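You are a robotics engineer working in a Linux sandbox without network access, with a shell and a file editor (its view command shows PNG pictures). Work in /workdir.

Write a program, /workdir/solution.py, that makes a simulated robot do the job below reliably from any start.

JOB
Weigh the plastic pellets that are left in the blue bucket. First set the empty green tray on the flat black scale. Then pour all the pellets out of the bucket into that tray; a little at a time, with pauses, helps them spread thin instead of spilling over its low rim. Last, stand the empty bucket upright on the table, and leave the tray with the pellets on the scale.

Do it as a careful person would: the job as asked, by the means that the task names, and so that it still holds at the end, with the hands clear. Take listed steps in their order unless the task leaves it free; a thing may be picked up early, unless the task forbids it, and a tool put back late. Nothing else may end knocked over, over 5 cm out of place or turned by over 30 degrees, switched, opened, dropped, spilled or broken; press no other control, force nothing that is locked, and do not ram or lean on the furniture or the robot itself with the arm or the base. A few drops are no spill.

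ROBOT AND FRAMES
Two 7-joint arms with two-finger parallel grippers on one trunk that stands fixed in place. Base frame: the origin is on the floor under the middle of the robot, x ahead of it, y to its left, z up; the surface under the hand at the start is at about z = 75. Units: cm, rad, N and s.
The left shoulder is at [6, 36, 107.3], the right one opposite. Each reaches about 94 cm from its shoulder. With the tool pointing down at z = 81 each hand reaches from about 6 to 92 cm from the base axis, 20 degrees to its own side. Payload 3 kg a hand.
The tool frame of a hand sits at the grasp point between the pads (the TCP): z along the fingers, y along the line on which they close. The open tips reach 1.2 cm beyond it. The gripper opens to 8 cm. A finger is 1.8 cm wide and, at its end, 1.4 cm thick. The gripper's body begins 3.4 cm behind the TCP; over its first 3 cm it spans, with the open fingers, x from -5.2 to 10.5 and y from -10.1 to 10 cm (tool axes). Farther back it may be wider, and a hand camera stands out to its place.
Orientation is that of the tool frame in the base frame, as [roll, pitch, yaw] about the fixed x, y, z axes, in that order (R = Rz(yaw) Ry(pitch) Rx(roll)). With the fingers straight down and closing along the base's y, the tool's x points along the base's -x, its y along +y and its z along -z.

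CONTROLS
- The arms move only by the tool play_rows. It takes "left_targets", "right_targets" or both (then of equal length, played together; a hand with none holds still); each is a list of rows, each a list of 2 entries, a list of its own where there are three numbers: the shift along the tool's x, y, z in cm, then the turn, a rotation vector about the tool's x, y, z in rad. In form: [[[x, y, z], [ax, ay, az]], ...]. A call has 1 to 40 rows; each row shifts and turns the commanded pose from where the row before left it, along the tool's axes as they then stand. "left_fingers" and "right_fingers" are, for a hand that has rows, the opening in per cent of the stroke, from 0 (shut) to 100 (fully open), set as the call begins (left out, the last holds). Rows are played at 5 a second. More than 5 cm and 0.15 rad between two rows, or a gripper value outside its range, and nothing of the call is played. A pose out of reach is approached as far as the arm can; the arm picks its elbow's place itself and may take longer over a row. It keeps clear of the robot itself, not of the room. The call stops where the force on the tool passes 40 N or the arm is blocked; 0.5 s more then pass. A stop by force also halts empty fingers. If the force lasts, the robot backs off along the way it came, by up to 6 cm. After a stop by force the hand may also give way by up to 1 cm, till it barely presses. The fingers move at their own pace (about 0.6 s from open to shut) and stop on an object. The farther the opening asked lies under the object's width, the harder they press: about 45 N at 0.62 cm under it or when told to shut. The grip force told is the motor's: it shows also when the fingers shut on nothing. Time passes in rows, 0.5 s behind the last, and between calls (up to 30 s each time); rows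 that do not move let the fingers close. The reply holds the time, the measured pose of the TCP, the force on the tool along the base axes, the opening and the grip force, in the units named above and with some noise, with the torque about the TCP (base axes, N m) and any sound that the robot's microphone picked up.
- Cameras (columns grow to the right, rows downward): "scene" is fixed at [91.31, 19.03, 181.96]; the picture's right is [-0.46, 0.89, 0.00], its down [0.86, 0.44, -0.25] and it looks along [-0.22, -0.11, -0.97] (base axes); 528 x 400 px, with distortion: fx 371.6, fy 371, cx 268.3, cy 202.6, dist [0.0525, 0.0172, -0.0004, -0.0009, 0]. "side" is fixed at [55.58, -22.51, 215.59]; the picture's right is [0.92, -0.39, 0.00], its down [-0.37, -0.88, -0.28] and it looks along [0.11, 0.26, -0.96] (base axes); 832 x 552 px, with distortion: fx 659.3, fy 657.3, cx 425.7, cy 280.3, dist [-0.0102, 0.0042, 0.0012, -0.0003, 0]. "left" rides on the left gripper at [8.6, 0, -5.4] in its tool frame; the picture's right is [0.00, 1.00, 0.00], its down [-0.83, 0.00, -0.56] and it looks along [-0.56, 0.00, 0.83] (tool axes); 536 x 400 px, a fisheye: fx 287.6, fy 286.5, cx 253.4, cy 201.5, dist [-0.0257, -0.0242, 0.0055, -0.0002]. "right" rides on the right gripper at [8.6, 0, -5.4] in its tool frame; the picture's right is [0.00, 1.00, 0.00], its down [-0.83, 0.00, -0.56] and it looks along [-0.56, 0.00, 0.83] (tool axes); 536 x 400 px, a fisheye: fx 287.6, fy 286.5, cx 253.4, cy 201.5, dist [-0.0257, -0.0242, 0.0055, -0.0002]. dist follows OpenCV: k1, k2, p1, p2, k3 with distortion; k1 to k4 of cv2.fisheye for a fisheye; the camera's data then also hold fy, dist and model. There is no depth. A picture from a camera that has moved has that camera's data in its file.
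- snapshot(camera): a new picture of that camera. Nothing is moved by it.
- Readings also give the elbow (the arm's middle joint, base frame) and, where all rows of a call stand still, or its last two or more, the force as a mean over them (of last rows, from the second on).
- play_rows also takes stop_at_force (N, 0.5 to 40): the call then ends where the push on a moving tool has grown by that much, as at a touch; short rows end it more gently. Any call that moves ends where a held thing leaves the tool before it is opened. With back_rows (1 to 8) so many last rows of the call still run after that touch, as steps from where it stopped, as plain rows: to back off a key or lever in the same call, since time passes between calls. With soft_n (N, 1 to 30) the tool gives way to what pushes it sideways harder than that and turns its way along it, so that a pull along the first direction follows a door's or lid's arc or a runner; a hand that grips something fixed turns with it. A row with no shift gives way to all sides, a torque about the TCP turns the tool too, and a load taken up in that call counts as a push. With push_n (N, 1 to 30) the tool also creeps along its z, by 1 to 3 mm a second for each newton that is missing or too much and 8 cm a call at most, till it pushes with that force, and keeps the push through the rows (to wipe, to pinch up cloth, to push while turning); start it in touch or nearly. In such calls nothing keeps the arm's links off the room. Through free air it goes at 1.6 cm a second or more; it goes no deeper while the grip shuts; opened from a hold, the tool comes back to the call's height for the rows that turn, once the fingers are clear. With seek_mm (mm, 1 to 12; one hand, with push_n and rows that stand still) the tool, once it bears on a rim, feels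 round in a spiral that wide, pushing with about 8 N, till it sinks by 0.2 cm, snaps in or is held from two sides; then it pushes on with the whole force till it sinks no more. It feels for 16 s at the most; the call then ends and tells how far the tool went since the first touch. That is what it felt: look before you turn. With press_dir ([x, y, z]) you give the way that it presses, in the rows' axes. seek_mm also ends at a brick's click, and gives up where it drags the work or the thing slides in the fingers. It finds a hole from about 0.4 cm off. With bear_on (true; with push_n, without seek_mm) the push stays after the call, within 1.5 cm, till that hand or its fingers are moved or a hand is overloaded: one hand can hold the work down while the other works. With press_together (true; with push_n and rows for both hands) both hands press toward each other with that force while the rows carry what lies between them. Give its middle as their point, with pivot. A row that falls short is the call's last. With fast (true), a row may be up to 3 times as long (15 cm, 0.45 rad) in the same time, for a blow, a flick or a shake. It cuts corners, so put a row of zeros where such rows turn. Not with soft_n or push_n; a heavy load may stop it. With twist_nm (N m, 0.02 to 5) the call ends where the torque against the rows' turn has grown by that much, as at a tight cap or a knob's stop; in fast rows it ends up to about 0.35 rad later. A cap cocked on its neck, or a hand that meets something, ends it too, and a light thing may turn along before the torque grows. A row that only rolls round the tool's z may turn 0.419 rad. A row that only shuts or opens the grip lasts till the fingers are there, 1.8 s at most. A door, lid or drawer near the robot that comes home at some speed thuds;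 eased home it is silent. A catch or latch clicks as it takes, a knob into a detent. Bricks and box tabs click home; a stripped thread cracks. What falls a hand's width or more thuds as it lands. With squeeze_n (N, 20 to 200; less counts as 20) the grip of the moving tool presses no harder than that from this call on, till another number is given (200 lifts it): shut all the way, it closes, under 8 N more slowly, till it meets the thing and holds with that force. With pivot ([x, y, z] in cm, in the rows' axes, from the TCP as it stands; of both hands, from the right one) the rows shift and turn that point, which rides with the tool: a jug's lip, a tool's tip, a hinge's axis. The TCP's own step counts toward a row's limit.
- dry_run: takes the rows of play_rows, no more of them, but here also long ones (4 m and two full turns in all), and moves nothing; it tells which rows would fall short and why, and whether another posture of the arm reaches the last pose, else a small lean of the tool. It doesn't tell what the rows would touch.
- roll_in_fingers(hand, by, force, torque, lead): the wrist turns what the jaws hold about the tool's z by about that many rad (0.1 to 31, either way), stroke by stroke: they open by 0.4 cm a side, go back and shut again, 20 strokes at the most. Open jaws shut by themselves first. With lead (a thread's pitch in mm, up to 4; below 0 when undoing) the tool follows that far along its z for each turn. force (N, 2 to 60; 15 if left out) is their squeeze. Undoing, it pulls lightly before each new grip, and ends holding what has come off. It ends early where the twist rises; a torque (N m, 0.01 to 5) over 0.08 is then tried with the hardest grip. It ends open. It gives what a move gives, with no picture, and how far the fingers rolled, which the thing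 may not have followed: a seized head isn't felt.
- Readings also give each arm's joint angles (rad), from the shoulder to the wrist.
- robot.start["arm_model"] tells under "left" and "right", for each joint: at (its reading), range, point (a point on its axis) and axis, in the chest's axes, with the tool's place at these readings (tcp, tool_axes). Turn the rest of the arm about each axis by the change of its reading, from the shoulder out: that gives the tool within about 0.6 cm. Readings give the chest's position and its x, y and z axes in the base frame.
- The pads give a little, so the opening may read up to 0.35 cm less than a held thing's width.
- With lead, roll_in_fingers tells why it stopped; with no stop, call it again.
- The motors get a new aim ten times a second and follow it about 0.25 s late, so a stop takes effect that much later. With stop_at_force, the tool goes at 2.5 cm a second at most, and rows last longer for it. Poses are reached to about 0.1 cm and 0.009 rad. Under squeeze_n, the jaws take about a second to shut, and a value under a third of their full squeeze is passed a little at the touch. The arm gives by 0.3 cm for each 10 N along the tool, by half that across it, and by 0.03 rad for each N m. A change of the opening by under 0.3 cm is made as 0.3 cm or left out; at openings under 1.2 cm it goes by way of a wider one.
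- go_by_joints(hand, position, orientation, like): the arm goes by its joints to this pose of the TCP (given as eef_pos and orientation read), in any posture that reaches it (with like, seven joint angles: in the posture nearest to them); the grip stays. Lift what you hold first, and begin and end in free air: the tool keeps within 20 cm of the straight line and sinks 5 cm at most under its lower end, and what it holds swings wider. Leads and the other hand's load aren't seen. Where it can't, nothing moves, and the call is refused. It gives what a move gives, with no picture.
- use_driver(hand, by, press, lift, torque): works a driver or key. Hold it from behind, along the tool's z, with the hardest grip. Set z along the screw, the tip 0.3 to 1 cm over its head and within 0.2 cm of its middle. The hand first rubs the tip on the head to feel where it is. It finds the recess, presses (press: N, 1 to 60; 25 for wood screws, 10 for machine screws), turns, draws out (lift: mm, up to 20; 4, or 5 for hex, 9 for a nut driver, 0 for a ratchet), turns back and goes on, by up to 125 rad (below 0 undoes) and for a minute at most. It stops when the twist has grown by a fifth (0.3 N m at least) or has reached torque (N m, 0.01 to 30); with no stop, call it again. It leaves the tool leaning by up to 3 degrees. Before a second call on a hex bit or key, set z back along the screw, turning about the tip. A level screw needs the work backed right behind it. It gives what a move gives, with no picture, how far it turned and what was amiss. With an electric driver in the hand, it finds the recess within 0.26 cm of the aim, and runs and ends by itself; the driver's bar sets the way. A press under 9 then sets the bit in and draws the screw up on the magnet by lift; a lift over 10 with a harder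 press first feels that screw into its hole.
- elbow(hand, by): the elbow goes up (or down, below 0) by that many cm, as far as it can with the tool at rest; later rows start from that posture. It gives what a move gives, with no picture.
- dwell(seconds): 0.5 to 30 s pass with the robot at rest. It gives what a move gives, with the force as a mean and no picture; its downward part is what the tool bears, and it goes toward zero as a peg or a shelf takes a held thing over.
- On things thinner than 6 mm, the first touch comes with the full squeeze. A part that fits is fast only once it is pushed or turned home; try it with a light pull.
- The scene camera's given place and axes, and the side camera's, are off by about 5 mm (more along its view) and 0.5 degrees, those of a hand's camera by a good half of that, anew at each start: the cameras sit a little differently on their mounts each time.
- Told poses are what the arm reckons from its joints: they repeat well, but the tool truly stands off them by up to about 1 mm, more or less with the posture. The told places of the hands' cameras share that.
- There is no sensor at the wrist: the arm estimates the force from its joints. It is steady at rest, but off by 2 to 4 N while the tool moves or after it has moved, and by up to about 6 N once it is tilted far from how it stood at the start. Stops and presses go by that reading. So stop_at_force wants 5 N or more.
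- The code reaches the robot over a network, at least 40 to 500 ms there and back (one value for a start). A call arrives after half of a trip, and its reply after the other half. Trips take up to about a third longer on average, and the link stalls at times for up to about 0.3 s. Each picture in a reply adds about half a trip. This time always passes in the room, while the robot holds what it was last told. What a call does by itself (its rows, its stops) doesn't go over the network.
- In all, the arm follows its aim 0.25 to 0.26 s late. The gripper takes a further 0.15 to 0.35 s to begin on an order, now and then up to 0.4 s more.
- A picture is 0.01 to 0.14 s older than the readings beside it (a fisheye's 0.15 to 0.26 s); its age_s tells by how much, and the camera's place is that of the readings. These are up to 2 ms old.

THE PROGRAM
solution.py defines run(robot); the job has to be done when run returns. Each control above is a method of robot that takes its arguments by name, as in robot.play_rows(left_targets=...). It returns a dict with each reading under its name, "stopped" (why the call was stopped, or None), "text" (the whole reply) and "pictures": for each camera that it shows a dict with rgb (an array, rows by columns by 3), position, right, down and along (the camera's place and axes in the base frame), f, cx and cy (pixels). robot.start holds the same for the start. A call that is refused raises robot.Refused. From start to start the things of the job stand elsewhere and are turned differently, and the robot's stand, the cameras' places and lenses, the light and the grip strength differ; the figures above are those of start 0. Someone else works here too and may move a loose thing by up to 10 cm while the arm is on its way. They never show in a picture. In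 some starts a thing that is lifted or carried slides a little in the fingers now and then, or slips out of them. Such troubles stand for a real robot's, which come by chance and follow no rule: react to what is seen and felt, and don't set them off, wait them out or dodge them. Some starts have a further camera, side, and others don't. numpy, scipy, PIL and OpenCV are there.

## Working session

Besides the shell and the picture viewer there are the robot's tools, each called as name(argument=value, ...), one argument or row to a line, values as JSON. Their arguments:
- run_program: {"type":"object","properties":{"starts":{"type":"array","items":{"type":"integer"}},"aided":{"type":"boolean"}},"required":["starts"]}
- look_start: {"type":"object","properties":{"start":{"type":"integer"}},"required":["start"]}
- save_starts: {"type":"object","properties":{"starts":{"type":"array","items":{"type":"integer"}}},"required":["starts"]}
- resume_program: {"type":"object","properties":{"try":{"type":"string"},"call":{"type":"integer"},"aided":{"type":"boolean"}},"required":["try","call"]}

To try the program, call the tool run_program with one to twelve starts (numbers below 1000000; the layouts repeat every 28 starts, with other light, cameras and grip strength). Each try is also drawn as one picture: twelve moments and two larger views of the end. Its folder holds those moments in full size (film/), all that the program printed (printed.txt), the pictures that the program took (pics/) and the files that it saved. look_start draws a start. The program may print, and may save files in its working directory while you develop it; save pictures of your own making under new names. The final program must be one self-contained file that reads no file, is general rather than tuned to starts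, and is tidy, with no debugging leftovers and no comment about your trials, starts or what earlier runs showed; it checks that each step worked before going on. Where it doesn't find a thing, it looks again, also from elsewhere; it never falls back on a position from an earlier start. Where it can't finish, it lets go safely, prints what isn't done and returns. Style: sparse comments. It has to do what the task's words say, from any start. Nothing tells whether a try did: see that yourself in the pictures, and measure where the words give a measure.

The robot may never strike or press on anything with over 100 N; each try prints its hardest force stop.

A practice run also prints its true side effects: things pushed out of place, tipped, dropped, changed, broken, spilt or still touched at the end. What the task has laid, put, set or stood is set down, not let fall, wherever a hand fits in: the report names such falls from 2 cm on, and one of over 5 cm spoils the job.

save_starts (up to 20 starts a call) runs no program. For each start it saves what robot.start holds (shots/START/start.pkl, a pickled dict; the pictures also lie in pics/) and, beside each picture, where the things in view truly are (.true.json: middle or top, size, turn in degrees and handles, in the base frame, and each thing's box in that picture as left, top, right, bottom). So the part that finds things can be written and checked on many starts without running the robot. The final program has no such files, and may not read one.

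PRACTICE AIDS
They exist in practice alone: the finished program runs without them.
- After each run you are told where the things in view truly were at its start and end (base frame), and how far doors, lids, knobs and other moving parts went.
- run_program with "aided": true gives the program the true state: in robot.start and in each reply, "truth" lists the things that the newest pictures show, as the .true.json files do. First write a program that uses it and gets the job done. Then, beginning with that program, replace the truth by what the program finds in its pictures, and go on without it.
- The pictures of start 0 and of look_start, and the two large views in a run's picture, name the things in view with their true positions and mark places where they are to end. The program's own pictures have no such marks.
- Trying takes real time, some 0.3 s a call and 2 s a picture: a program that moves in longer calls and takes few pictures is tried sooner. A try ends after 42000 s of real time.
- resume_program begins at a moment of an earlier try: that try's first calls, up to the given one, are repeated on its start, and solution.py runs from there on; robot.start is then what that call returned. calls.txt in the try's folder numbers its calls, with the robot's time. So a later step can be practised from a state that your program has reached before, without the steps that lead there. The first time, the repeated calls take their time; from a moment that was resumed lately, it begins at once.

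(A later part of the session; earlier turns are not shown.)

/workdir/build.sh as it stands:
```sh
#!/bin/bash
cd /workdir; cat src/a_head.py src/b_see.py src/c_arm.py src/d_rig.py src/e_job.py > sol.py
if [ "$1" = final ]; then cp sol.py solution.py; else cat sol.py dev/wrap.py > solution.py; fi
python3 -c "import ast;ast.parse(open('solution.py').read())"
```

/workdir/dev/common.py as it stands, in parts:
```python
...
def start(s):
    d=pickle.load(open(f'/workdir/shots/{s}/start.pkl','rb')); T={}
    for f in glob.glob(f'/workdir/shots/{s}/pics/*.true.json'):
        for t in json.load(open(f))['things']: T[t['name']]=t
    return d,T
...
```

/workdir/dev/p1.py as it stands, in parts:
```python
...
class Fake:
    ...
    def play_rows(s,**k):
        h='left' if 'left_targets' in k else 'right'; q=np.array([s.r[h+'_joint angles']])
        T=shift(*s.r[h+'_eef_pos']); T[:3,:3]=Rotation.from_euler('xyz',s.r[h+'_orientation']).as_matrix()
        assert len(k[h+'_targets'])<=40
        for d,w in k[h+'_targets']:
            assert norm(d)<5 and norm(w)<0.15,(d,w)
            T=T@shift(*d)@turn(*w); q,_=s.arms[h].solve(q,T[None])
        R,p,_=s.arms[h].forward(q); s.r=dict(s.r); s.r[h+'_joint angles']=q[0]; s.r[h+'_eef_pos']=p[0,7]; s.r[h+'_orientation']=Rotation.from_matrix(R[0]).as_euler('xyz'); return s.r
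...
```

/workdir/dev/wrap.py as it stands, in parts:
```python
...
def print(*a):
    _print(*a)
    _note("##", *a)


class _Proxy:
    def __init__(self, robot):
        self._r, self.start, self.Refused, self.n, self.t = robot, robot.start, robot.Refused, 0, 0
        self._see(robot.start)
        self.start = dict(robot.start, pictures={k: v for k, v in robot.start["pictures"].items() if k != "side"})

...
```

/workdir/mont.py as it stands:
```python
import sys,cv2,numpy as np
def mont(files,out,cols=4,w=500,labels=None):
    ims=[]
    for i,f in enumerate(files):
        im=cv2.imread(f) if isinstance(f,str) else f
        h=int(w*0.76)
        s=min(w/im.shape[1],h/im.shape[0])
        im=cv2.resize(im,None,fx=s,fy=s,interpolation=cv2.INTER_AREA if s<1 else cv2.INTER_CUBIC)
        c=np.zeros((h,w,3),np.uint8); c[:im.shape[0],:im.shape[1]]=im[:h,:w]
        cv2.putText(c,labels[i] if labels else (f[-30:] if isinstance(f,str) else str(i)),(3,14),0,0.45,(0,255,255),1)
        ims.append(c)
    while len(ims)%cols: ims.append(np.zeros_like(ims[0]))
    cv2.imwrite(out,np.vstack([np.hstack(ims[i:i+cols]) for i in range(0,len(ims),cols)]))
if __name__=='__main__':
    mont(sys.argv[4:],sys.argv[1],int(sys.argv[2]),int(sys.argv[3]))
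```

View /workdir/v/a.png

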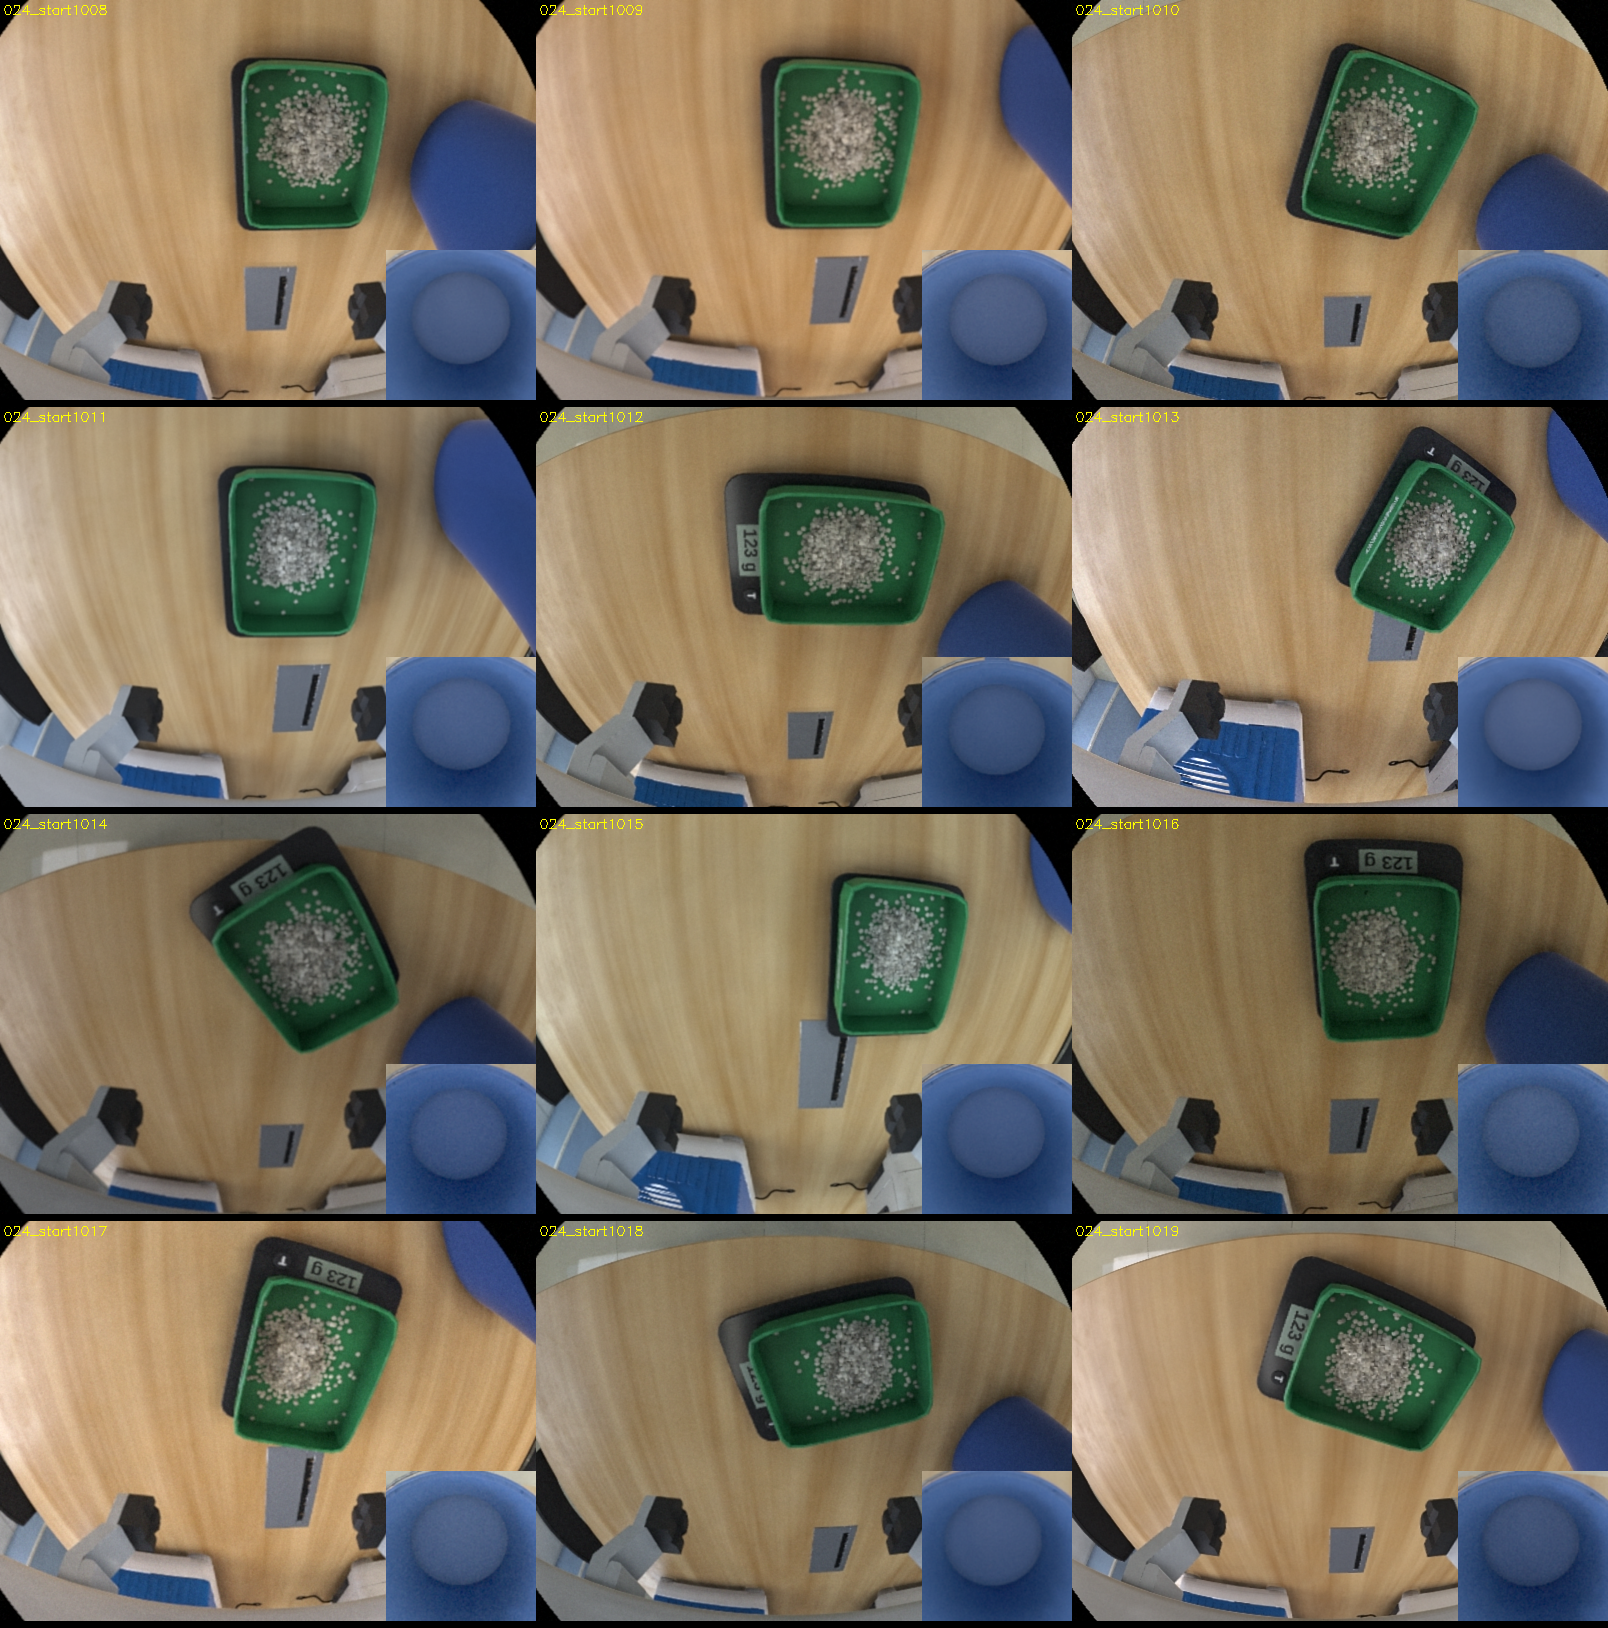

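```bash
cd /workdir && cp solution.py final_v1.py && sed -i 's/if k != "side"})/if k != "none"})/' dev/wrap.py && ./build.sh
```

```text
(no output)
```

run_program(
  starts=[1015,1019],
  aided=true,
)

```text
start 1015: the program ran to its end; ended at 301 s after 233 calls; force stops 0; side effects: none; picture: runs/025_start1015/film.png
truly, at the start (base frame, cm): finished parts tray middle [68.0, -23.0, 77.0], turned 0.0 degrees; pellet scale middle [78.6, 13.4, 75.9], turned 92.0 degrees; bucket middle [53.9, 44.4, 88.2], turned 160.0 degrees; aisle row first table top top [139.0, 7.0, 75.0], turned 0.0 degrees; bucket handle middle [58.4, 56.9, 98.8], turned to 93.0 degrees (shut 93.0, open -93.0)
truly, at the end (base frame, cm): finished parts tray middle [77.0, 12.8, 78.8], turned 2.0 degrees; pellet scale middle [78.6, 13.4, 75.9], turned 92.0 degrees; bucket middle [58.3, 45.0, 88.2], turned 0.0 degrees; aisle row first table top top [139.0, 7.0, 75.0], turned 0.0 degrees; bucket handle middle [58.3, 31.8, 98.8], turned to 93.0 degrees (shut 93.0, open -93.0); pellet scale tare button middle [87.0, 19.2, 76.9], slid to -0.0 (shut 0.0, open 0.2)
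truly, parts that move: bucket handle turns from 93 (shut) to -93 (open) degrees: 93 at the start, 87 to 93 on the way, 93 at the end; pellet scale tare button slides from 0 (shut) to 2 (open) mm: -0 at the start, -0 to -0 on the way, -0 at the end
Done.

start 1019: the program ran to its end; ended at 270 s after 217 calls; force stops 0; side effects: none; picture: runs/025_start1019/film.png
truly, at the start (base frame, cm): finished parts tray middle [73.0, -23.0, 77.0], turned 0.0 degrees; pellet scale middle [59.9, 5.5, 75.9], turned -20.0 degrees; bucket middle [62.4, 46.4, 88.2], turned -6.0 degrees; aisle row first table top top [144.0, 7.0, 75.0], turned 0.0 degrees; bucket handle middle [61.0, 33.2, 98.8], turned to 93.0 degrees (shut 93.0, open -93.0); pellet scale tare button middle [62.1, -4.5, 76.9], slid to -0.0 (shut 0.0, open 0.2)
truly, at the end (base frame, cm): finished parts tray middle [60.6, 6.8, 78.8], turned 70.0 degrees; pellet scale middle [59.9, 5.5, 75.9], turned -20.0 degrees; bucket middle [62.3, 46.1, 88.2], turned 0.0 degrees; aisle row first table top top [144.0, 7.0, 75.0], turned 0.0 degrees; pellet scale tare button middle [62.1, -4.5, 76.9], slid to -0.0 (shut 0.0, open 0.2); bucket handle middle [62.2, 32.8, 98.8], turned to 93.0 degrees (shut 93.0, open -93.0)
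truly, parts that move: bucket handle turns from 93 (shut) to -93 (open) degrees: 93 at the start, 87.6 to 93 on the way, 93 at the end; pellet scale tare button slides from 0 (shut) to 2 (open) mm: -0 at the start, -0 to -0 on the way, -0 at the end
Starting over: the tray is no longer where it was
Done.
```

```bash
cd /workdir && cat > ct.py <<'E'
import sys
L=[l.split() for l in open(f'runs/{sys.argv[1]}/calls.txt')]; t=0;o=[]
for l in L:
    d=float(l[1])-t; t=float(l[1])
    if l[3]!='snapshot' and int(sys.argv[2])<=int(l[0])<=int(sys.argv[3]): o.append(f"{l[0]}{l[3][0]}{d:.1f}" if l[3]!='dwell' else 'd')
    if len(l)>4: o.append(str(l[4:]))
print(*o)
E
python3 ct.py 024_start1015 38 100; echo; python3 ct.py 025_start1015 38 105; echo; python3 ct.py 024_start1015 205 300; echo;  python3 ct.py 024_start1019 38 120; echo; python3 ct.py 024_start1019 225 300; grep -n "take: bucket\|confirm: bucket" runs/025_start1015/notes.txt | cut -c1-160; sed -n 47,62p runs/025_start1015/log.txt | cut -c1-170
```

```text
38p4.4 d 41p1.7 d 44p6.7 45p2.7 d 48p4.6 d 53p2.2 54p1.7 d 56p2.2 d 60p8.5 d 64p3.9 65p1.7 d 67p1.9 68p6.7 d 71p5.0 72p2.1 d 75p4.6 d 80p2.2 81p1.6 d 83p2.1 d 87p1.5 d 91p2.9 d 95p3.0 d 99p3.6 d

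38p4.4 d 41p1.6 d 44p6.7 45p2.8 d 48p4.6 d 53p2.3 54p1.7 d 56p1.3 d 58p1.5 59p1.7 d 61p2.0 d 65p8.3 d 69p4.0 70p1.7 d 72p1.9 73p6.7 d 76p5.1 77p2.1 d 80p4.6 d 85p2.2 86p1.5 d 88p2.1 d 92p1.6 d 96p3.0 d 100p3.0 d 104p3.4 d

207p3.8 d 211p3.0 d 215p2.7 d 219p3.8 220p1.7 d 222p1.9 223p2.1 d 226p3.5 d

38p3.8 d 41p1.8 d 44p4.5 45p2.1 d 48p4.7 d 53p2.3 54p1.8 d 56p2.2 d 60p1.7 d 64p3.3 d 68p2.8 d 72p3.2 d 76p4.4 77p1.7 d 79p2.0 d 85p3.4 d 88p2.4 d 91p4.8 92p2.2 d 95p4.7 d 100p2.3 101p2.0 d 103p2.4 d 107p1.5 d 111p3.0 d 115p3.0 d 119p3.8 d

227p3.4 d 231p3.1 d 235p2.8 d 239p4.0 240p1.8 d 242p1.9 243p2.3 d 246p3.6 d
17:[47 72s] confirm: bucket [53.9 44.5 88.2] yaw 160 tilt 0.0 ERR [0.  0.1 0. ] -0 tilt 0 cov 0.54
19:[60 91s] take: bucket [53.9 44.5 88.2] yaw 160 tilt 0.0 ERR [0. 0. 0.] -0 tilt 0 w 0.39 g 26.7 bail [ 5.8 -0.5 -1.8]
25:[79 130s] confirm: bucket [58.1 44.9 88.2] yaw 0 tilt 0.0 ERR [0.1 0.1 0. ] 0 tilt 0 cov 0.58
27:[87 141s] take: bucket [58.1 44.9 88.2] yaw 0 tilt 0.0 ERR [ 0.1 -0.2 -0.1] 0 tilt 0 w 0.39 g 27.0 bail [-5.7  0.5 -1.7]
47 snapshot {'camera': 'left'} 71.9
48 play_rows {'left_targets': 12, 'stop_at_force': 7} 76.7 [63.24, 53.46, 98.64] [2.8, 2.6, 0.7] [-0.23, 0.14, 0.05] 6.01 0.1 [-0.106, 0.297, -0.222, 1.885, 0.143, 1.073,
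49 dwell {'seconds': 0.5} 77.9
50 snapshot {'camera': 'left'} 77.9
51 snapshot {'camera': 'right'} 77.9
52 snapshot {'camera': 'scene'} 77.9
53 play_rows {'left_targets': 7} 81.0 [63.19, 53.45, 98.24] [2.1, 3.3, 0.3] [-0.35, 0.19, 0.05] 6.01 0.0 [-0.108, 0.3, -0.222, 1.89, 0.143, 1.065, -1.107]
54 play_rows {'left_targets': 1, 'left_fingers': 0} 82.7 [63.15, 53.41, 98.23] [2.2, 2.7, 1.6] [-0.4, 0.27, 0.12] 1.98 27.1 [-0.108, 0.3, -0.222, 1.894, 0.145, 1.065, -1.
55 dwell {'seconds': 0.5} 83.8
56 play_rows {'left_targets': 1, 'left_fingers': 75} 85.1 [63.15, 53.42, 98.23] [2.8, 3.4, 1.6] [-0.35, 0.24, 0.13] 5.98 0.0 [-0.108, 0.3, -0.222, 1.894, 0.145, 1.065, -1
57 dwell {'seconds': 0.5} 86.3
58 play_rows {'left_targets': 4} 87.8 [63.14, 53.4, 98.05] [1.4, 3.1, 1.5] [-0.36, 0.08, 0.13] 5.98 0.0 [-0.108, 0.302, -0.222, 1.895, 0.145, 1.061, -1.107]
59 play_rows {'left_targets': 1, 'left_fingers': 0} 89.5 [63.16, 53.38, 98.08] [1.0, 1.5, 2.2] [-0.41, -0.09, 0.18] 0.39 27.0 [-0.108, 0.302, -0.222, 1.894, 0.147, 1.063,
60 dwell {'seconds': 0.5} 90.7
61 play_rows {'left_targets': 7} 92.7 [63.22, 53.51, 101.24] [0.7, 0.8, -6.4] [0.24, -0.3, 0.06] 0.44 27.2 [-0.108, 0.265, -0.223, 1.861, 0.131, 1.126, -1.098]
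62 dwell {'seconds': 0.5} 93.9
```

```bash
cd /workdir && cat > solution.py <<'E'
def run(robot):
    print("\n".join(l for l in robot.start["text"].split("\n") if not l.startswith(("right", "chest", "left_joint", "left joints", "left_elbow"))))
    for c in ("left", "right"):
        r = robot.snapshot(camera=c)
    print([(t["name"], t["centre"], t.get("tilt")) for t in r["truth"] if "bucket" in t["name"]])
E
```

```text
(no output)
```

resume_program(
  try="024_start1015",
  call=54,
  aided=true,
)

```text
start 1015: the program ran to its end; ended at 84 s after 2 calls; force stops 0; side effects: bucket is still touched; bucket/bail is still touched; picture: runs/026_start1015/film.png
truly, at the start (base frame, cm): finished parts tray middle [68.0, -23.0, 77.0], turned 0.0 degrees; pellet scale middle [78.6, 13.4, 75.9], turned 92.0 degrees; bucket middle [53.9, 44.4, 88.2], turned 160.0 degrees; aisle row first table top top [139.0, 7.0, 75.0], turned 0.0 degrees; bucket handle middle [58.4, 56.9, 98.8], turned to 93.0 degrees (shut 93.0, open -93.0)
truly, at the end (base frame, cm): finished parts tray middle [77.1, 12.7, 78.8], turned 1.0 degrees; pellet scale middle [78.6, 13.4, 75.9], turned 92.0 degrees; bucket middle [53.9, 44.5, 88.3], turned 160.0 degrees; aisle row first table top top [139.0, 7.0, 75.0], turned 0.0 degrees; bucket handle middle [58.5, 56.9, 99.9], turned to 88.1 degrees (shut 93.0, open -93.0)
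truly, parts that move: bucket handle turns from 93 (shut) to -93 (open) degrees: 93 at the start, 88.1 to 93 on the way, 88.1 at the end; pellet scale tare button slides from 0 (shut) to 2 (open) mm: -0 at the start, -0 to -0 on the way, -0 at the end
time: 83.2
left_eef_pos: [63.24, 53.41, 98.17]
left_orientation: [-3.019, -0.002, 2.435]
left_wrist_force: [1.0, 3.5, 1.1]
left_mean force: [1.13, 2.51, 1.23]
left_torque: [-0.53, -0.05, 0.16]
left_gripper_width: 0.39
left_grip_force: 27.0
[('bucket', [53.9, 44.5, 88.3], 0), ('bucket handle', [58.5, 56.9, 99.9], None)]
```

resume_program(
  try="024_start1019",
  call=101,
  aided=true,
)

```text
start 1019: the program ran to its end; ended at 145 s after 2 calls; force stops 1, the hardest at 40 N; side effects: bucket is still touched; bucket/bail is still touched; picture: runs/027_start1019/film.png
truly, at the start (base frame, cm): finished parts tray middle [73.0, -23.0, 77.0], turned 0.0 degrees; pellet scale middle [59.9, 5.5, 75.9], turned -20.0 degrees; bucket middle [62.4, 46.4, 88.2], turned -6.0 degrees; aisle row first table top top [144.0, 7.0, 75.0], turned 0.0 degrees; bucket handle middle [61.0, 33.2, 98.8], turned to 93.0 degrees (shut 93.0, open -93.0); pellet scale tare button middle [62.1, -4.5, 76.9], slid to -0.0 (shut 0.0, open 0.2)
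truly, at the end (base frame, cm): finished parts tray middle [60.6, 6.8, 78.8], turned 69.0 degrees; pellet scale middle [59.9, 5.5, 75.9], turned -20.0 degrees; bucket middle [61.2, 44.8, 88.3], turned 2.0 degrees; aisle row first table top top [144.0, 7.0, 75.0], turned 0.0 degrees; bucket handle middle [61.6, 31.5, 99.9], turned to 88.4 degrees (shut 93.0, open -93.0); pellet scale tare button middle [62.1, -4.5, 76.9], slid to -0.0 (shut 0.0, open 0.2)
truly, parts that move: bucket handle turns from 93 (shut) to -93 (open) degrees: 93 at the start, 84 to 93 on the way, 88.4 at the end; pellet scale tare button slides from 0 (shut) to 2 (open) mm: -0 at the start, -0 to -0 on the way, -0 at the end
time: 144.1
left_eef_pos: [56.21, 32.94, 98.16]
left_orientation: [3.021, 0.002, 2.819]
left_wrist_force: [1.1, 0.2, 0.0]
left_mean force: [1.09, 0.39, -0.68]
left_torque: [0.11, 0.06, -0.08]
left_gripper_width: 0.4
left_grip_force: 40.9
stops so far: 1, the hardest at 40 N
[('bucket', [61.2, 44.8, 88.3], 0), ('bucket handle', [61.6, 31.5, 99.9], None)]
```

resume_program(
  try="024_start1015",
  call=65,
  aided=true,
)

```text
start 1015: the program ran to its end; ended at 104 s after 2 calls; force stops 0; side effects: none; picture: runs/028_start1015/film.png
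truly, at the start (base frame, cm): finished parts tray middle [68.0, -23.0, 77.0], turned 0.0 degrees; pellet scale middle [78.6, 13.4, 75.9], turned 92.0 degrees; bucket middle [53.9, 44.4, 88.2], turned 160.0 degrees; aisle row first table top top [139.0, 7.0, 75.0], turned 0.0 degrees; bucket handle middle [58.4, 56.9, 98.8], turned to 93.0 degrees (shut 93.0, open -93.0)
truly, at the end (base frame, cm): finished parts tray middle [77.1, 12.7, 78.8], turned 1.0 degrees; pellet scale middle [78.6, 13.4, 75.9], turned 92.0 degrees; bucket middle [57.8, 44.6, 88.2], turned 0.0 degrees; aisle row first table top top [139.0, 7.0, 75.0], turned 0.0 degrees; bucket handle middle [57.9, 31.3, 98.8], turned to 93.0 degrees (shut 93.0, open -93.0); pellet scale tare button middle [87.0, 19.2, 76.9], slid to -0.0 (shut 0.0, open 0.2)
truly, parts that move: bucket handle turns from 93 (shut) to -93 (open) degrees: 93 at the start, 88.1 to 93 on the way, 93 at the end; pellet scale tare button slides from 0 (shut) to 2 (open) mm: -0 at the start, -0 to -0 on the way, -0 at the end
time: 103.7
left_eef_pos: [52.06, 33.04, 98.24]
left_orientation: [-3.014, -0.028, -0.346]
left_wrist_force: [1.2, 3.1, 0.4]
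left_mean force: [1.44, 3.38, -0.43]
left_torque: [-0.25, -0.05, -0.01]
left_gripper_width: 7.23
left_grip_force: 0.0
[('bucket', [57.8, 44.6, 88.2], 0), ('bucket handle', [57.9, 31.3, 98.8], None)]
```

resume_program(
  try="024_start1019",
  call=76,
  aided=true,
)

```text
start 1019: the program ran to its end; ended at 109 s after 2 calls; force stops 1, the hardest at 40 N; side effects: bucket is still touched; bucket/bail is still touched; picture: runs/029_start1019/film.png
truly, at the start (base frame, cm): finished parts tray middle [73.0, -23.0, 77.0], turned 0.0 degrees; pellet scale middle [59.9, 5.5, 75.9], turned -20.0 degrees; bucket middle [62.4, 46.4, 88.2], turned -6.0 degrees; aisle row first table top top [144.0, 7.0, 75.0], turned 0.0 degrees; bucket handle middle [61.0, 33.2, 98.8], turned to 93.0 degrees (shut 93.0, open -93.0); pellet scale tare button middle [62.1, -4.5, 76.9], slid to -0.0 (shut 0.0, open 0.2)
truly, at the end (base frame, cm): finished parts tray middle [60.6, 6.8, 78.8], turned 69.0 degrees; pellet scale middle [59.9, 5.5, 75.9], turned -20.0 degrees; bucket middle [61.7, 45.3, 88.2], turned 0.0 degrees; aisle row first table top top [144.0, 7.0, 75.0], turned 0.0 degrees; bucket handle middle [61.8, 32.1, 100.4], turned to 86.3 degrees (shut 93.0, open -93.0); pellet scale tare button middle [62.1, -4.5, 76.9], slid to -0.0 (shut 0.0, open 0.2)
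truly, parts that move: bucket handle turns from 93 (shut) to -93 (open) degrees: 93 at the start, 84 to 93 on the way, 86.3 at the end; pellet scale tare button slides from 0 (shut) to 2 (open) mm: -0 at the start, -0 to -0 on the way, -0 at the end
time: 108.0
left_eef_pos: [56.18, 33.25, 100.0]
left_orientation: [2.64, 0.047, 2.784]
left_wrist_force: [0.8, -2.0, -4.4]
left_torque: [0.13, 0.12, 0.03]
left_gripper_width: 0.92
left_grip_force: 24.4
stops so far: 1, the hardest at 40 N
stopped in row 17 (left hand): the force on the tool changed by as much as was asked; the commanded pose now lies on the row's line, as far along as the tool got
[('bucket', [61.7, 45.3, 88.2], 0), ('bucket handle', [61.8, 32.1, 100.4], None)]
```

resume_program(
  try="024_start1015",
  call=81,
  aided=true,
)

```text
start 1015: the program ran to its end; ended at 135 s after 2 calls; force stops 0; side effects: bucket is still touched; bucket/bail is still touched; picture: runs/030_start1015/film.png
truly, at the start (base frame, cm): finished parts tray middle [68.0, -23.0, 77.0], turned 0.0 degrees; pellet scale middle [78.6, 13.4, 75.9], turned 92.0 degrees; bucket middle [53.9, 44.4, 88.2], turned 160.0 degrees; aisle row first table top top [139.0, 7.0, 75.0], turned 0.0 degrees; bucket handle middle [58.4, 56.9, 98.8], turned to 93.0 degrees (shut 93.0, open -93.0)
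truly, at the end (base frame, cm): finished parts tray middle [77.1, 12.7, 78.8], turned 1.0 degrees; pellet scale middle [78.6, 13.4, 75.9], turned 92.0 degrees; bucket middle [57.9, 44.7, 88.3], turned 0.0 degrees; aisle row first table top top [139.0, 7.0, 75.0], turned 0.0 degrees; bucket handle middle [57.9, 31.5, 100.0], turned to 88.2 degrees (shut 93.0, open -93.0); pellet scale tare button middle [87.0, 19.2, 76.9], slid to -0.0 (shut 0.0, open 0.2)
truly, parts that move: bucket handle turns from 93 (shut) to -93 (open) degrees: 93 at the start, 88.2 to 93 on the way, 88.2 at the end; pellet scale tare button slides from 0 (shut) to 2 (open) mm: -0 at the start, -0 to -0 on the way, -0 at the end
time: 133.9
left_eef_pos: [52.34, 33.1, 98.17]
left_orientation: [3.025, 0.005, 2.791]
left_wrist_force: [0.8, -0.4, 1.8]
left_mean force: [0.78, 0.27, 1.93]
left_torque: [0.09, -0.08, 0.12]
left_gripper_width: 0.39
left_grip_force: 27.0
[('bucket', [57.9, 44.7, 88.3], 0), ('bucket handle', [57.9, 31.5, 100.0], None)]
```

resume_program(
  try="024_start1019",
  call=54,
  aided=true,
)

```text
start 1019: the program ran to its end; ended at 81 s after 2 calls; force stops 1, the hardest at 40 N; side effects: bucket is still touched; bucket/bail is still touched; picture: runs/031_start1019/film.png
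truly, at the start (base frame, cm): finished parts tray middle [73.0, -23.0, 77.0], turned 0.0 degrees; pellet scale middle [59.9, 5.5, 75.9], turned -20.0 degrees; bucket middle [62.4, 46.4, 88.2], turned -6.0 degrees; aisle row first table top top [144.0, 7.0, 75.0], turned 0.0 degrees; bucket handle middle [61.0, 33.2, 98.8], turned to 93.0 degrees (shut 93.0, open -93.0); pellet scale tare button middle [62.1, -4.5, 76.9], slid to -0.0 (shut 0.0, open 0.2)
truly, at the end (base frame, cm): finished parts tray middle [60.6, 6.8, 78.8], turned 69.0 degrees; pellet scale middle [59.9, 5.5, 75.9], turned -20.0 degrees; bucket middle [62.3, 46.4, 88.2], turned -6.0 degrees; aisle row first table top top [144.0, 7.0, 75.0], turned 0.0 degrees; bucket handle middle [60.9, 33.2, 99.9], turned to 88.3 degrees (shut 93.0, open -93.0)
truly, parts that move: bucket handle turns from 93 (shut) to -93 (open) degrees: 93 at the start, 88.3 to 93 on the way, 88.3 at the end; pellet scale tare button slides from 0 (shut) to 2 (open) mm: -0 at the start, -0 to -0 on the way, -0 at the end
time: 79.7
left_eef_pos: [55.76, 35.3, 98.16]
left_orientation: [3.021, -0.003, 2.688]
left_wrist_force: [0.8, -2.5, -0.6]
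left_mean force: [2.99, -0.24, 1.62]
left_torque: [0.3, 0.05, 0.16]
left_gripper_width: 0.4
left_grip_force: 0.5
stops so far: 1, the hardest at 40 N
stopped in row 1 (left hand): the force on the tool passed its limit at 40 N (the readings are from after the stop); the commanded pose is now the measured one
[('bucket', [62.3, 46.4, 88.3], 0), ('bucket handle', [60.9, 33.2, 99.9], None)]
```

resume_program(
  try="024_start1015",
  call=219,
  aided=true,
)

```text
start 1015: the program ran to its end; ended at 284 s after 2 calls; force stops 0; side effects: bucket is still touched; bucket/bail is still touched; picture: runs/032_start1015/film.png
truly, at the start (base frame, cm): finished parts tray middle [68.0, -23.0, 77.0], turned 0.0 degrees; pellet scale middle [78.6, 13.4, 75.9], turned 92.0 degrees; bucket middle [53.9, 44.4, 88.2], turned 160.0 degrees; aisle row first table top top [139.0, 7.0, 75.0], turned 0.0 degrees; bucket handle middle [58.4, 56.9, 98.8], turned to 93.0 degrees (shut 93.0, open -93.0)
truly, at the end (base frame, cm): finished parts tray middle [77.1, 12.7, 78.8], turned 1.0 degrees; pellet scale middle [78.6, 13.4, 75.9], turned 92.0 degrees; bucket middle [57.0, 45.3, 88.6], turned 0.0 degrees; aisle row first table top top [139.0, 7.0, 75.0], turned 0.0 degrees; bucket handle middle [57.4, 31.8, 100.1], turned to 87.5 degrees (shut 93.0, open -93.0); pellet scale tare button middle [87.0, 19.2, 76.9], slid to -0.0 (shut 0.0, open 0.2)
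truly, parts that move: bucket handle turns from 93 (shut) to -93 (open) degrees: 93 at the start, 86.7 to 93 on the way, 87.5 at the end; pellet scale tare button slides from 0 (shut) to 2 (open) mm: -0 at the start, -0 to -0 on the way, -0 at the end
time: 283.8
left_eef_pos: [51.84, 33.4, 98.51]
left_orientation: [3.009, 0.086, 2.78]
left_wrist_force: [-0.6, 0.8, 1.1]
left_torque: [-0.34, -0.3, 0.1]
left_gripper_width: 0.39
left_grip_force: 26.9
[('bucket', [57.0, 45.3, 88.6], 2), ('bucket handle', [57.4, 31.8, 100.1], None)]
```

```bash
cd /workdir && python3 ct.py 024_start1015 83 220 | sed 's/ d / /g'; python3 ct.py 025_start1015 88 225| sed 's/ d / /g'; python3 - <<'E'
import glob,sys
sys.path.insert(0,'.')
from mont import mont
f=sorted(glob.glob('runs/024_start1015/pics/*right.png'))
print(len(f))
mont(f[-36:-28]+f[-16:-4],'v/a.png',5,380)
E
```

```text
83p2.1 87p1.5 91p2.9 95p3.0 99p3.6 103p3.3 107p2.8 111p2.3 115p2.3 119p2.3 123p2.3 127p2.8 131p3.3 135p2.7 139p2.5 143p3.7 147p2.5 151p1.9 155p2.3 159p1.9 163p1.9 167p2.8 171p2.9 175p1.4 179p2.9 183p1.5 187p2.9 191p1.4 195p3.0 199p4.1 203p3.3 207p3.8 211p3.0 215p2.7 219p3.8 220p1.7
88p2.1 92p1.6 96p3.0 100p3.0 104p3.4 108p3.5 112p2.8 116p2.1 120p2.7 124p2.3 128p2.3 132p2.5 136p2.6 140p2.3 144p2.1 148p2.1 152p2.1 156p2.4 160p2.1 164p2.1 168p1.9 172p2.7 176p2.9 180p1.5 184p2.9 188p1.5 192p2.8 196p1.5 200p3.1 204p3.5 208p3.5 212p3.3 216p3.1 220p2.7 224p3.6 225p1.9
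49
```

View /workdir/v/a.png

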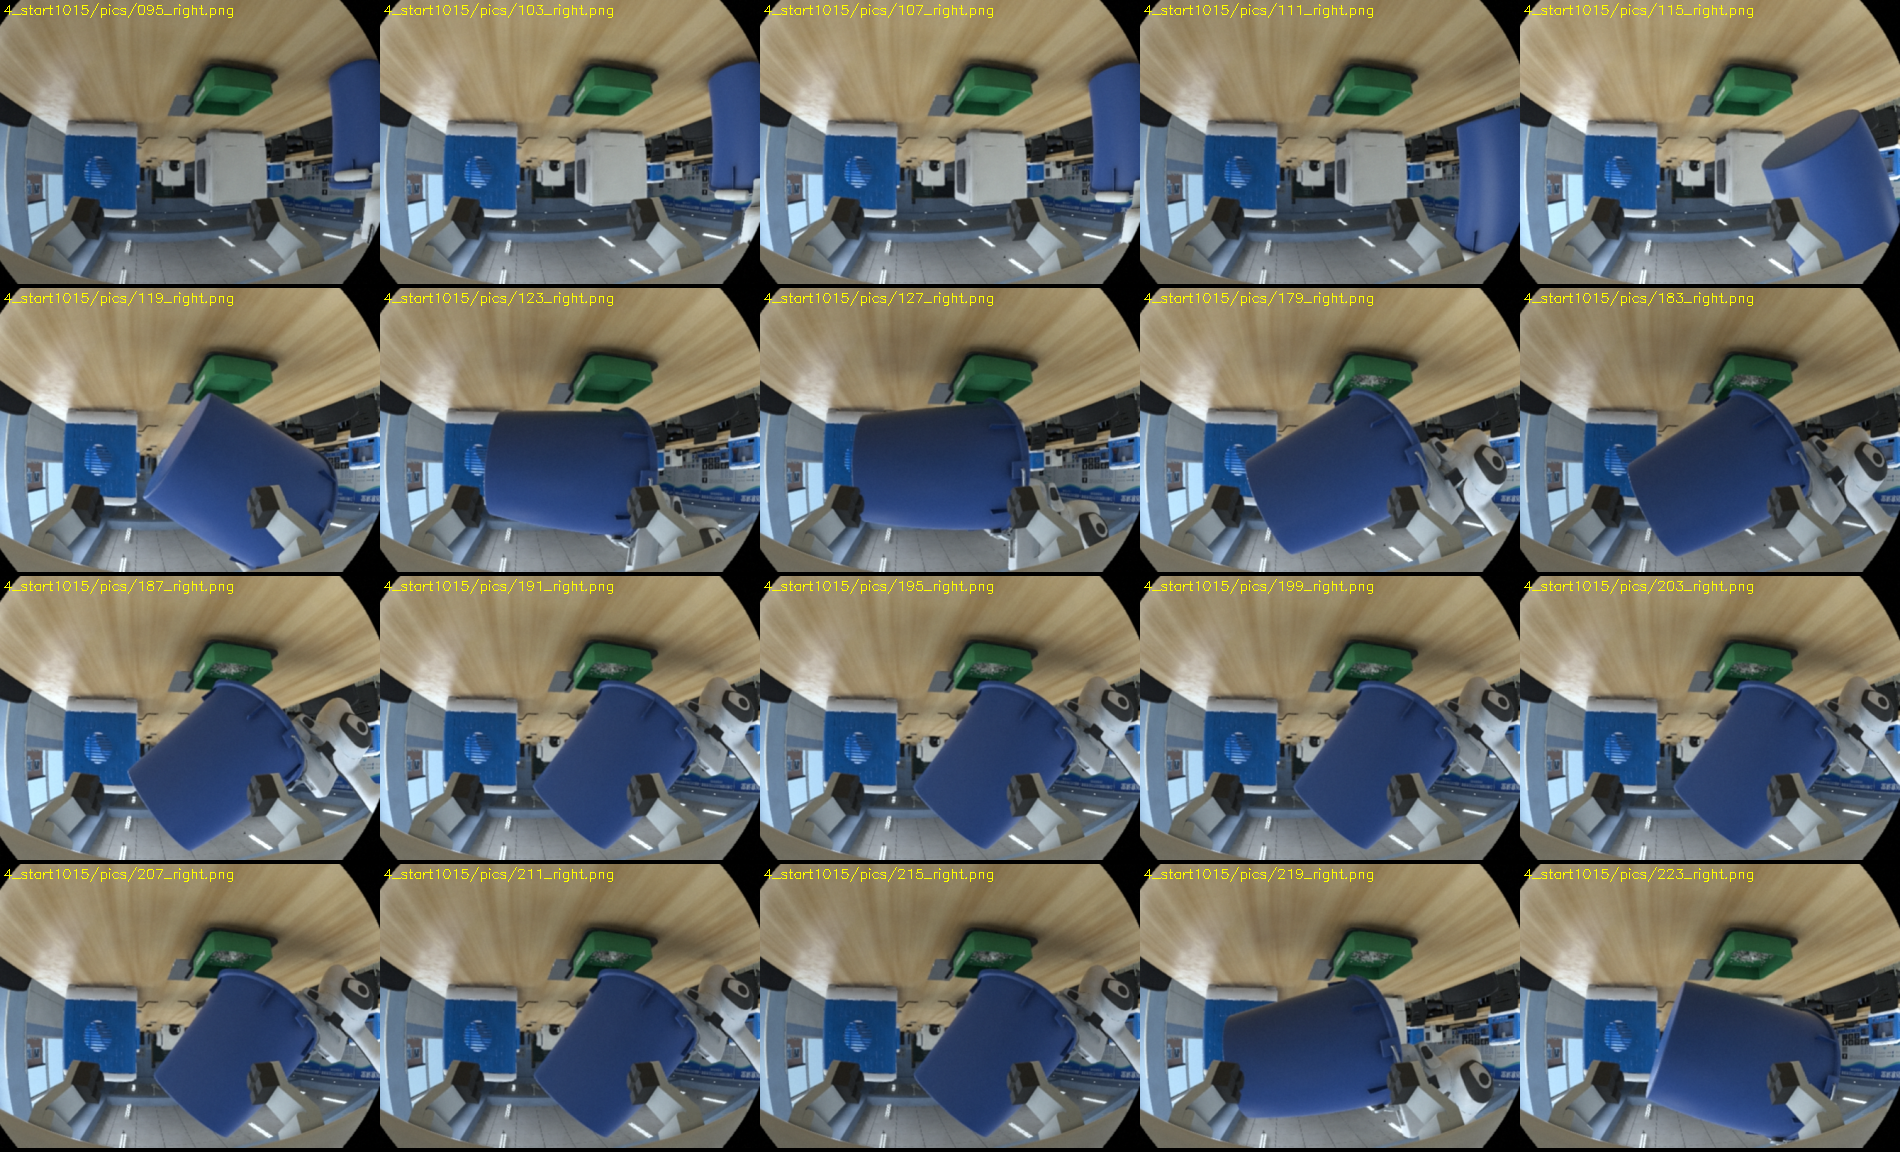

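```bash
cd /workdir && cat > solution.py <<'E'
def run(robot):
    Z=[[[0,0,0],[0,0,0]]]
    def go(f,**k):
        r=robot.play_rows(left_targets=Z,left_fingers=f,**k)
        print(f,k,r["time"],r["left_gripper_width"],r["left_grip_force"],r["left_wrist_force"],r["left_eef_pos"],r["stopped"])
    if robot.start["left_gripper_width"]<1: go(90)
    else: go(0); go(0)
E
```

```text
(no output)
```

resume_program(
  try="024_start1015",
  call=219,
)

```text
start 1015: the program ran to its end; ended at 286 s after 1 calls; force stops 0; side effects: none; picture: runs/033_start1015/film.png
truly, at the start (base frame, cm): finished parts tray middle [68.0, -23.0, 77.0], turned 0.0 degrees; pellet scale middle [78.6, 13.4, 75.9], turned 92.0 degrees; bucket middle [53.9, 44.4, 88.2], turned 160.0 degrees; aisle row first table top top [139.0, 7.0, 75.0], turned 0.0 degrees; bucket handle middle [58.4, 56.9, 98.8], turned to 93.0 degrees (shut 93.0, open -93.0)
truly, at the end (base frame, cm): finished parts tray middle [77.1, 12.7, 78.8], turned 1.0 degrees; pellet scale middle [78.6, 13.4, 75.9], turned 92.0 degrees; bucket middle [56.5, 45.2, 88.2], turned 2.0 degrees; aisle row first table top top [139.0, 7.0, 75.0], turned 0.0 degrees; bucket handle middle [57.1, 32.0, 98.8], turned to 93.0 degrees (shut 93.0, open -93.0); pellet scale tare button middle [87.0, 19.2, 76.9], slid to -0.0 (shut 0.0, open 0.2)
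truly, parts that move: bucket handle turns from 93 (shut) to -93 (open) degrees: 93 at the start, 87.5 to 93 on the way, 93 at the end; pellet scale tare button slides from 0 (shut) to 2 (open) mm: -0 at the start, -0 to -0 on the way, -0 at the end
90 {} 285.9 7.18 0.1 [-0.2, 0.4, 1.7] [51.86, 33.4, 98.47] None
```

resume_program(
  try="024_start1019",
  call=53,
)

```text
start 1019: the program ran to its end; ended at 81 s after 2 calls; force stops 1, the hardest at 40 N; side effects: bucket is still touched; bucket/bail is still touched; picture: runs/034_start1019/film.png
truly, at the start (base frame, cm): finished parts tray middle [73.0, -23.0, 77.0], turned 0.0 degrees; pellet scale middle [59.9, 5.5, 75.9], turned -20.0 degrees; bucket middle [62.4, 46.4, 88.2], turned -6.0 degrees; aisle row first table top top [144.0, 7.0, 75.0], turned 0.0 degrees; bucket handle middle [61.0, 33.2, 98.8], turned to 93.0 degrees (shut 93.0, open -93.0); pellet scale tare button middle [62.1, -4.5, 76.9], slid to -0.0 (shut 0.0, open 0.2)
truly, at the end (base frame, cm): finished parts tray middle [60.6, 6.8, 78.8], turned 69.0 degrees; pellet scale middle [59.9, 5.5, 75.9], turned -20.0 degrees; bucket middle [62.3, 46.4, 88.2], turned -6.0 degrees; aisle row first table top top [144.0, 7.0, 75.0], turned 0.0 degrees; bucket handle middle [60.9, 33.2, 99.9], turned to 88.3 degrees (shut 93.0, open -93.0)
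truly, parts that move: bucket handle turns from 93 (shut) to -93 (open) degrees: 93 at the start, 88.3 to 93 on the way, 88.3 at the end; pellet scale tare button slides from 0 (shut) to 2 (open) mm: -0 at the start, -0 to -0 on the way, -0 at the end
0 {} 79.7 0.4 0.3 [0.8, -2.5, -0.6] [55.76, 35.3, 98.16] stopped in row 1 (left hand): the force on the tool passed its limit at 40 N (the readings are from after the stop); the commanded pose is now the measured one
0 {} 80.8 0.4 40.9 [1.4, -1.1, -0.3] [55.76, 35.32, 98.16] None
```

```bash
cd /workdir && cat > solution.py <<'E'
def run(robot):
    Z=[[[0,0,0],[0,0,0]]]
    def go(f,**k):
        r=robot.play_rows(left_targets=Z,left_fingers=f,**k)
        print(f,k,r["time"],r["left_gripper_width"],r["left_grip_force"],r["left_wrist_force"],r["left_eef_pos"],(r["stopped"] or "")[:70])
    for f in (35,28,22,16,10,0): go(f)
E
```

```text
(no output)
```

resume_program(
  try="024_start1019",
  call=53,
)

```text
start 1019: the program ran to its end; ended at 87 s after 6 calls; force stops 0; side effects: bucket is still touched; bucket/bail is still touched; picture: runs/035_start1019/film.png
truly, at the start (base frame, cm): finished parts tray middle [73.0, -23.0, 77.0], turned 0.0 degrees; pellet scale middle [59.9, 5.5, 75.9], turned -20.0 degrees; bucket middle [62.4, 46.4, 88.2], turned -6.0 degrees; aisle row first table top top [144.0, 7.0, 75.0], turned 0.0 degrees; bucket handle middle [61.0, 33.2, 98.8], turned to 93.0 degrees (shut 93.0, open -93.0); pellet scale tare button middle [62.1, -4.5, 76.9], slid to -0.0 (shut 0.0, open 0.2)
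truly, at the end (base frame, cm): finished parts tray middle [60.6, 6.8, 78.8], turned 69.0 degrees; pellet scale middle [59.9, 5.5, 75.9], turned -20.0 degrees; bucket middle [62.4, 46.4, 88.2], turned -6.0 degrees; aisle row first table top top [144.0, 7.0, 75.0], turned 0.0 degrees; bucket handle middle [61.0, 33.2, 100.0], turned to 87.9 degrees (shut 93.0, open -93.0)
truly, parts that move: bucket handle turns from 93 (shut) to -93 (open) degrees: 93 at the start, 87.9 to 93 on the way, 87.9 at the end; pellet scale tare button slides from 0 (shut) to 2 (open) mm: -0 at the start, -0 to -0 on the way, -0 at the end
35 {} 79.5 2.79 0.2 [3.6, -0.1, 1.5] [55.78, 35.29, 98.19] 
28 {} 80.6 2.21 0.0 [3.3, -0.1, 1.6] [55.78, 35.29, 98.17] 
22 {} 81.8 1.81 0.1 [3.1, 1.3, 1.2] [55.78, 35.29, 98.26] 
16 {} 83.1 1.3 0.4 [3.1, 1.2, 0.8] [55.78, 35.29, 98.24] 
10 {} 84.5 0.92 4.0 [2.4, 1.7, 0.9] [55.79, 35.32, 98.25] 
0 {} 86.5 0.4 40.7 [2.7, 2.4, 1.5] [55.8, 35.35, 98.26]
```

```bash
cd /workdir && sed -i 's/    for f in (35,28,22,16,10,0): go(f)/    go(0,squeeze_n=20); go(0,squeeze_n=200); go(90,squeeze_n=20); go(0); go(0,squeeze_n=200)/' solution.py
```

```text
(no output)
```

resume_program(
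  try="024_start1019",
  call=53,
)

```text
start 1019: the program ran to its end; ended at 90 s after 5 calls; force stops 0; side effects: bucket is still touched; bucket/bail is still touched; picture: runs/036_start1019/film.png
truly, at the start (base frame, cm): finished parts tray middle [73.0, -23.0, 77.0], turned 0.0 degrees; pellet scale middle [59.9, 5.5, 75.9], turned -20.0 degrees; bucket middle [62.4, 46.4, 88.2], turned -6.0 degrees; aisle row first table top top [144.0, 7.0, 75.0], turned 0.0 degrees; bucket handle middle [61.0, 33.2, 98.8], turned to 93.0 degrees (shut 93.0, open -93.0); pellet scale tare button middle [62.1, -4.5, 76.9], slid to -0.0 (shut 0.0, open 0.2)
truly, at the end (base frame, cm): finished parts tray middle [60.6, 6.8, 78.8], turned 69.0 degrees; pellet scale middle [59.9, 5.5, 75.9], turned -20.0 degrees; bucket middle [62.3, 46.3, 88.2], turned -6.0 degrees; aisle row first table top top [144.0, 7.0, 75.0], turned 0.0 degrees; bucket handle middle [60.9, 33.1, 99.9], turned to 88.2 degrees (shut 93.0, open -93.0)
truly, parts that move: bucket handle turns from 93 (shut) to -93 (open) degrees: 93 at the start, 88 to 93 on the way, 88.2 at the end; pellet scale tare button slides from 0 (shut) to 2 (open) mm: -0 at the start, -0 to -0 on the way, -0 at the end
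0 {'squeeze_n': 20} 81.5 0.4 40.7 [1.9, 0.2, 1.2] [55.81, 35.35, 98.24] 
0 {'squeeze_n': 200} 82.9 0.4 40.9 [1.8, 0.0, 0.7] [55.81, 35.35, 98.24] 
90 {'squeeze_n': 20} 84.3 7.16 0.0 [1.3, 0.8, -0.2] [55.79, 35.32, 98.23] 
0 {} 88.8 0.4 20.8 [1.3, -0.2, -0.9] [55.74, 35.3, 98.2] 
0 {'squeeze_n': 200} 90.2 0.4 41.2 [1.5, -0.4, -0.9] [55.74, 35.29, 98.2]
```

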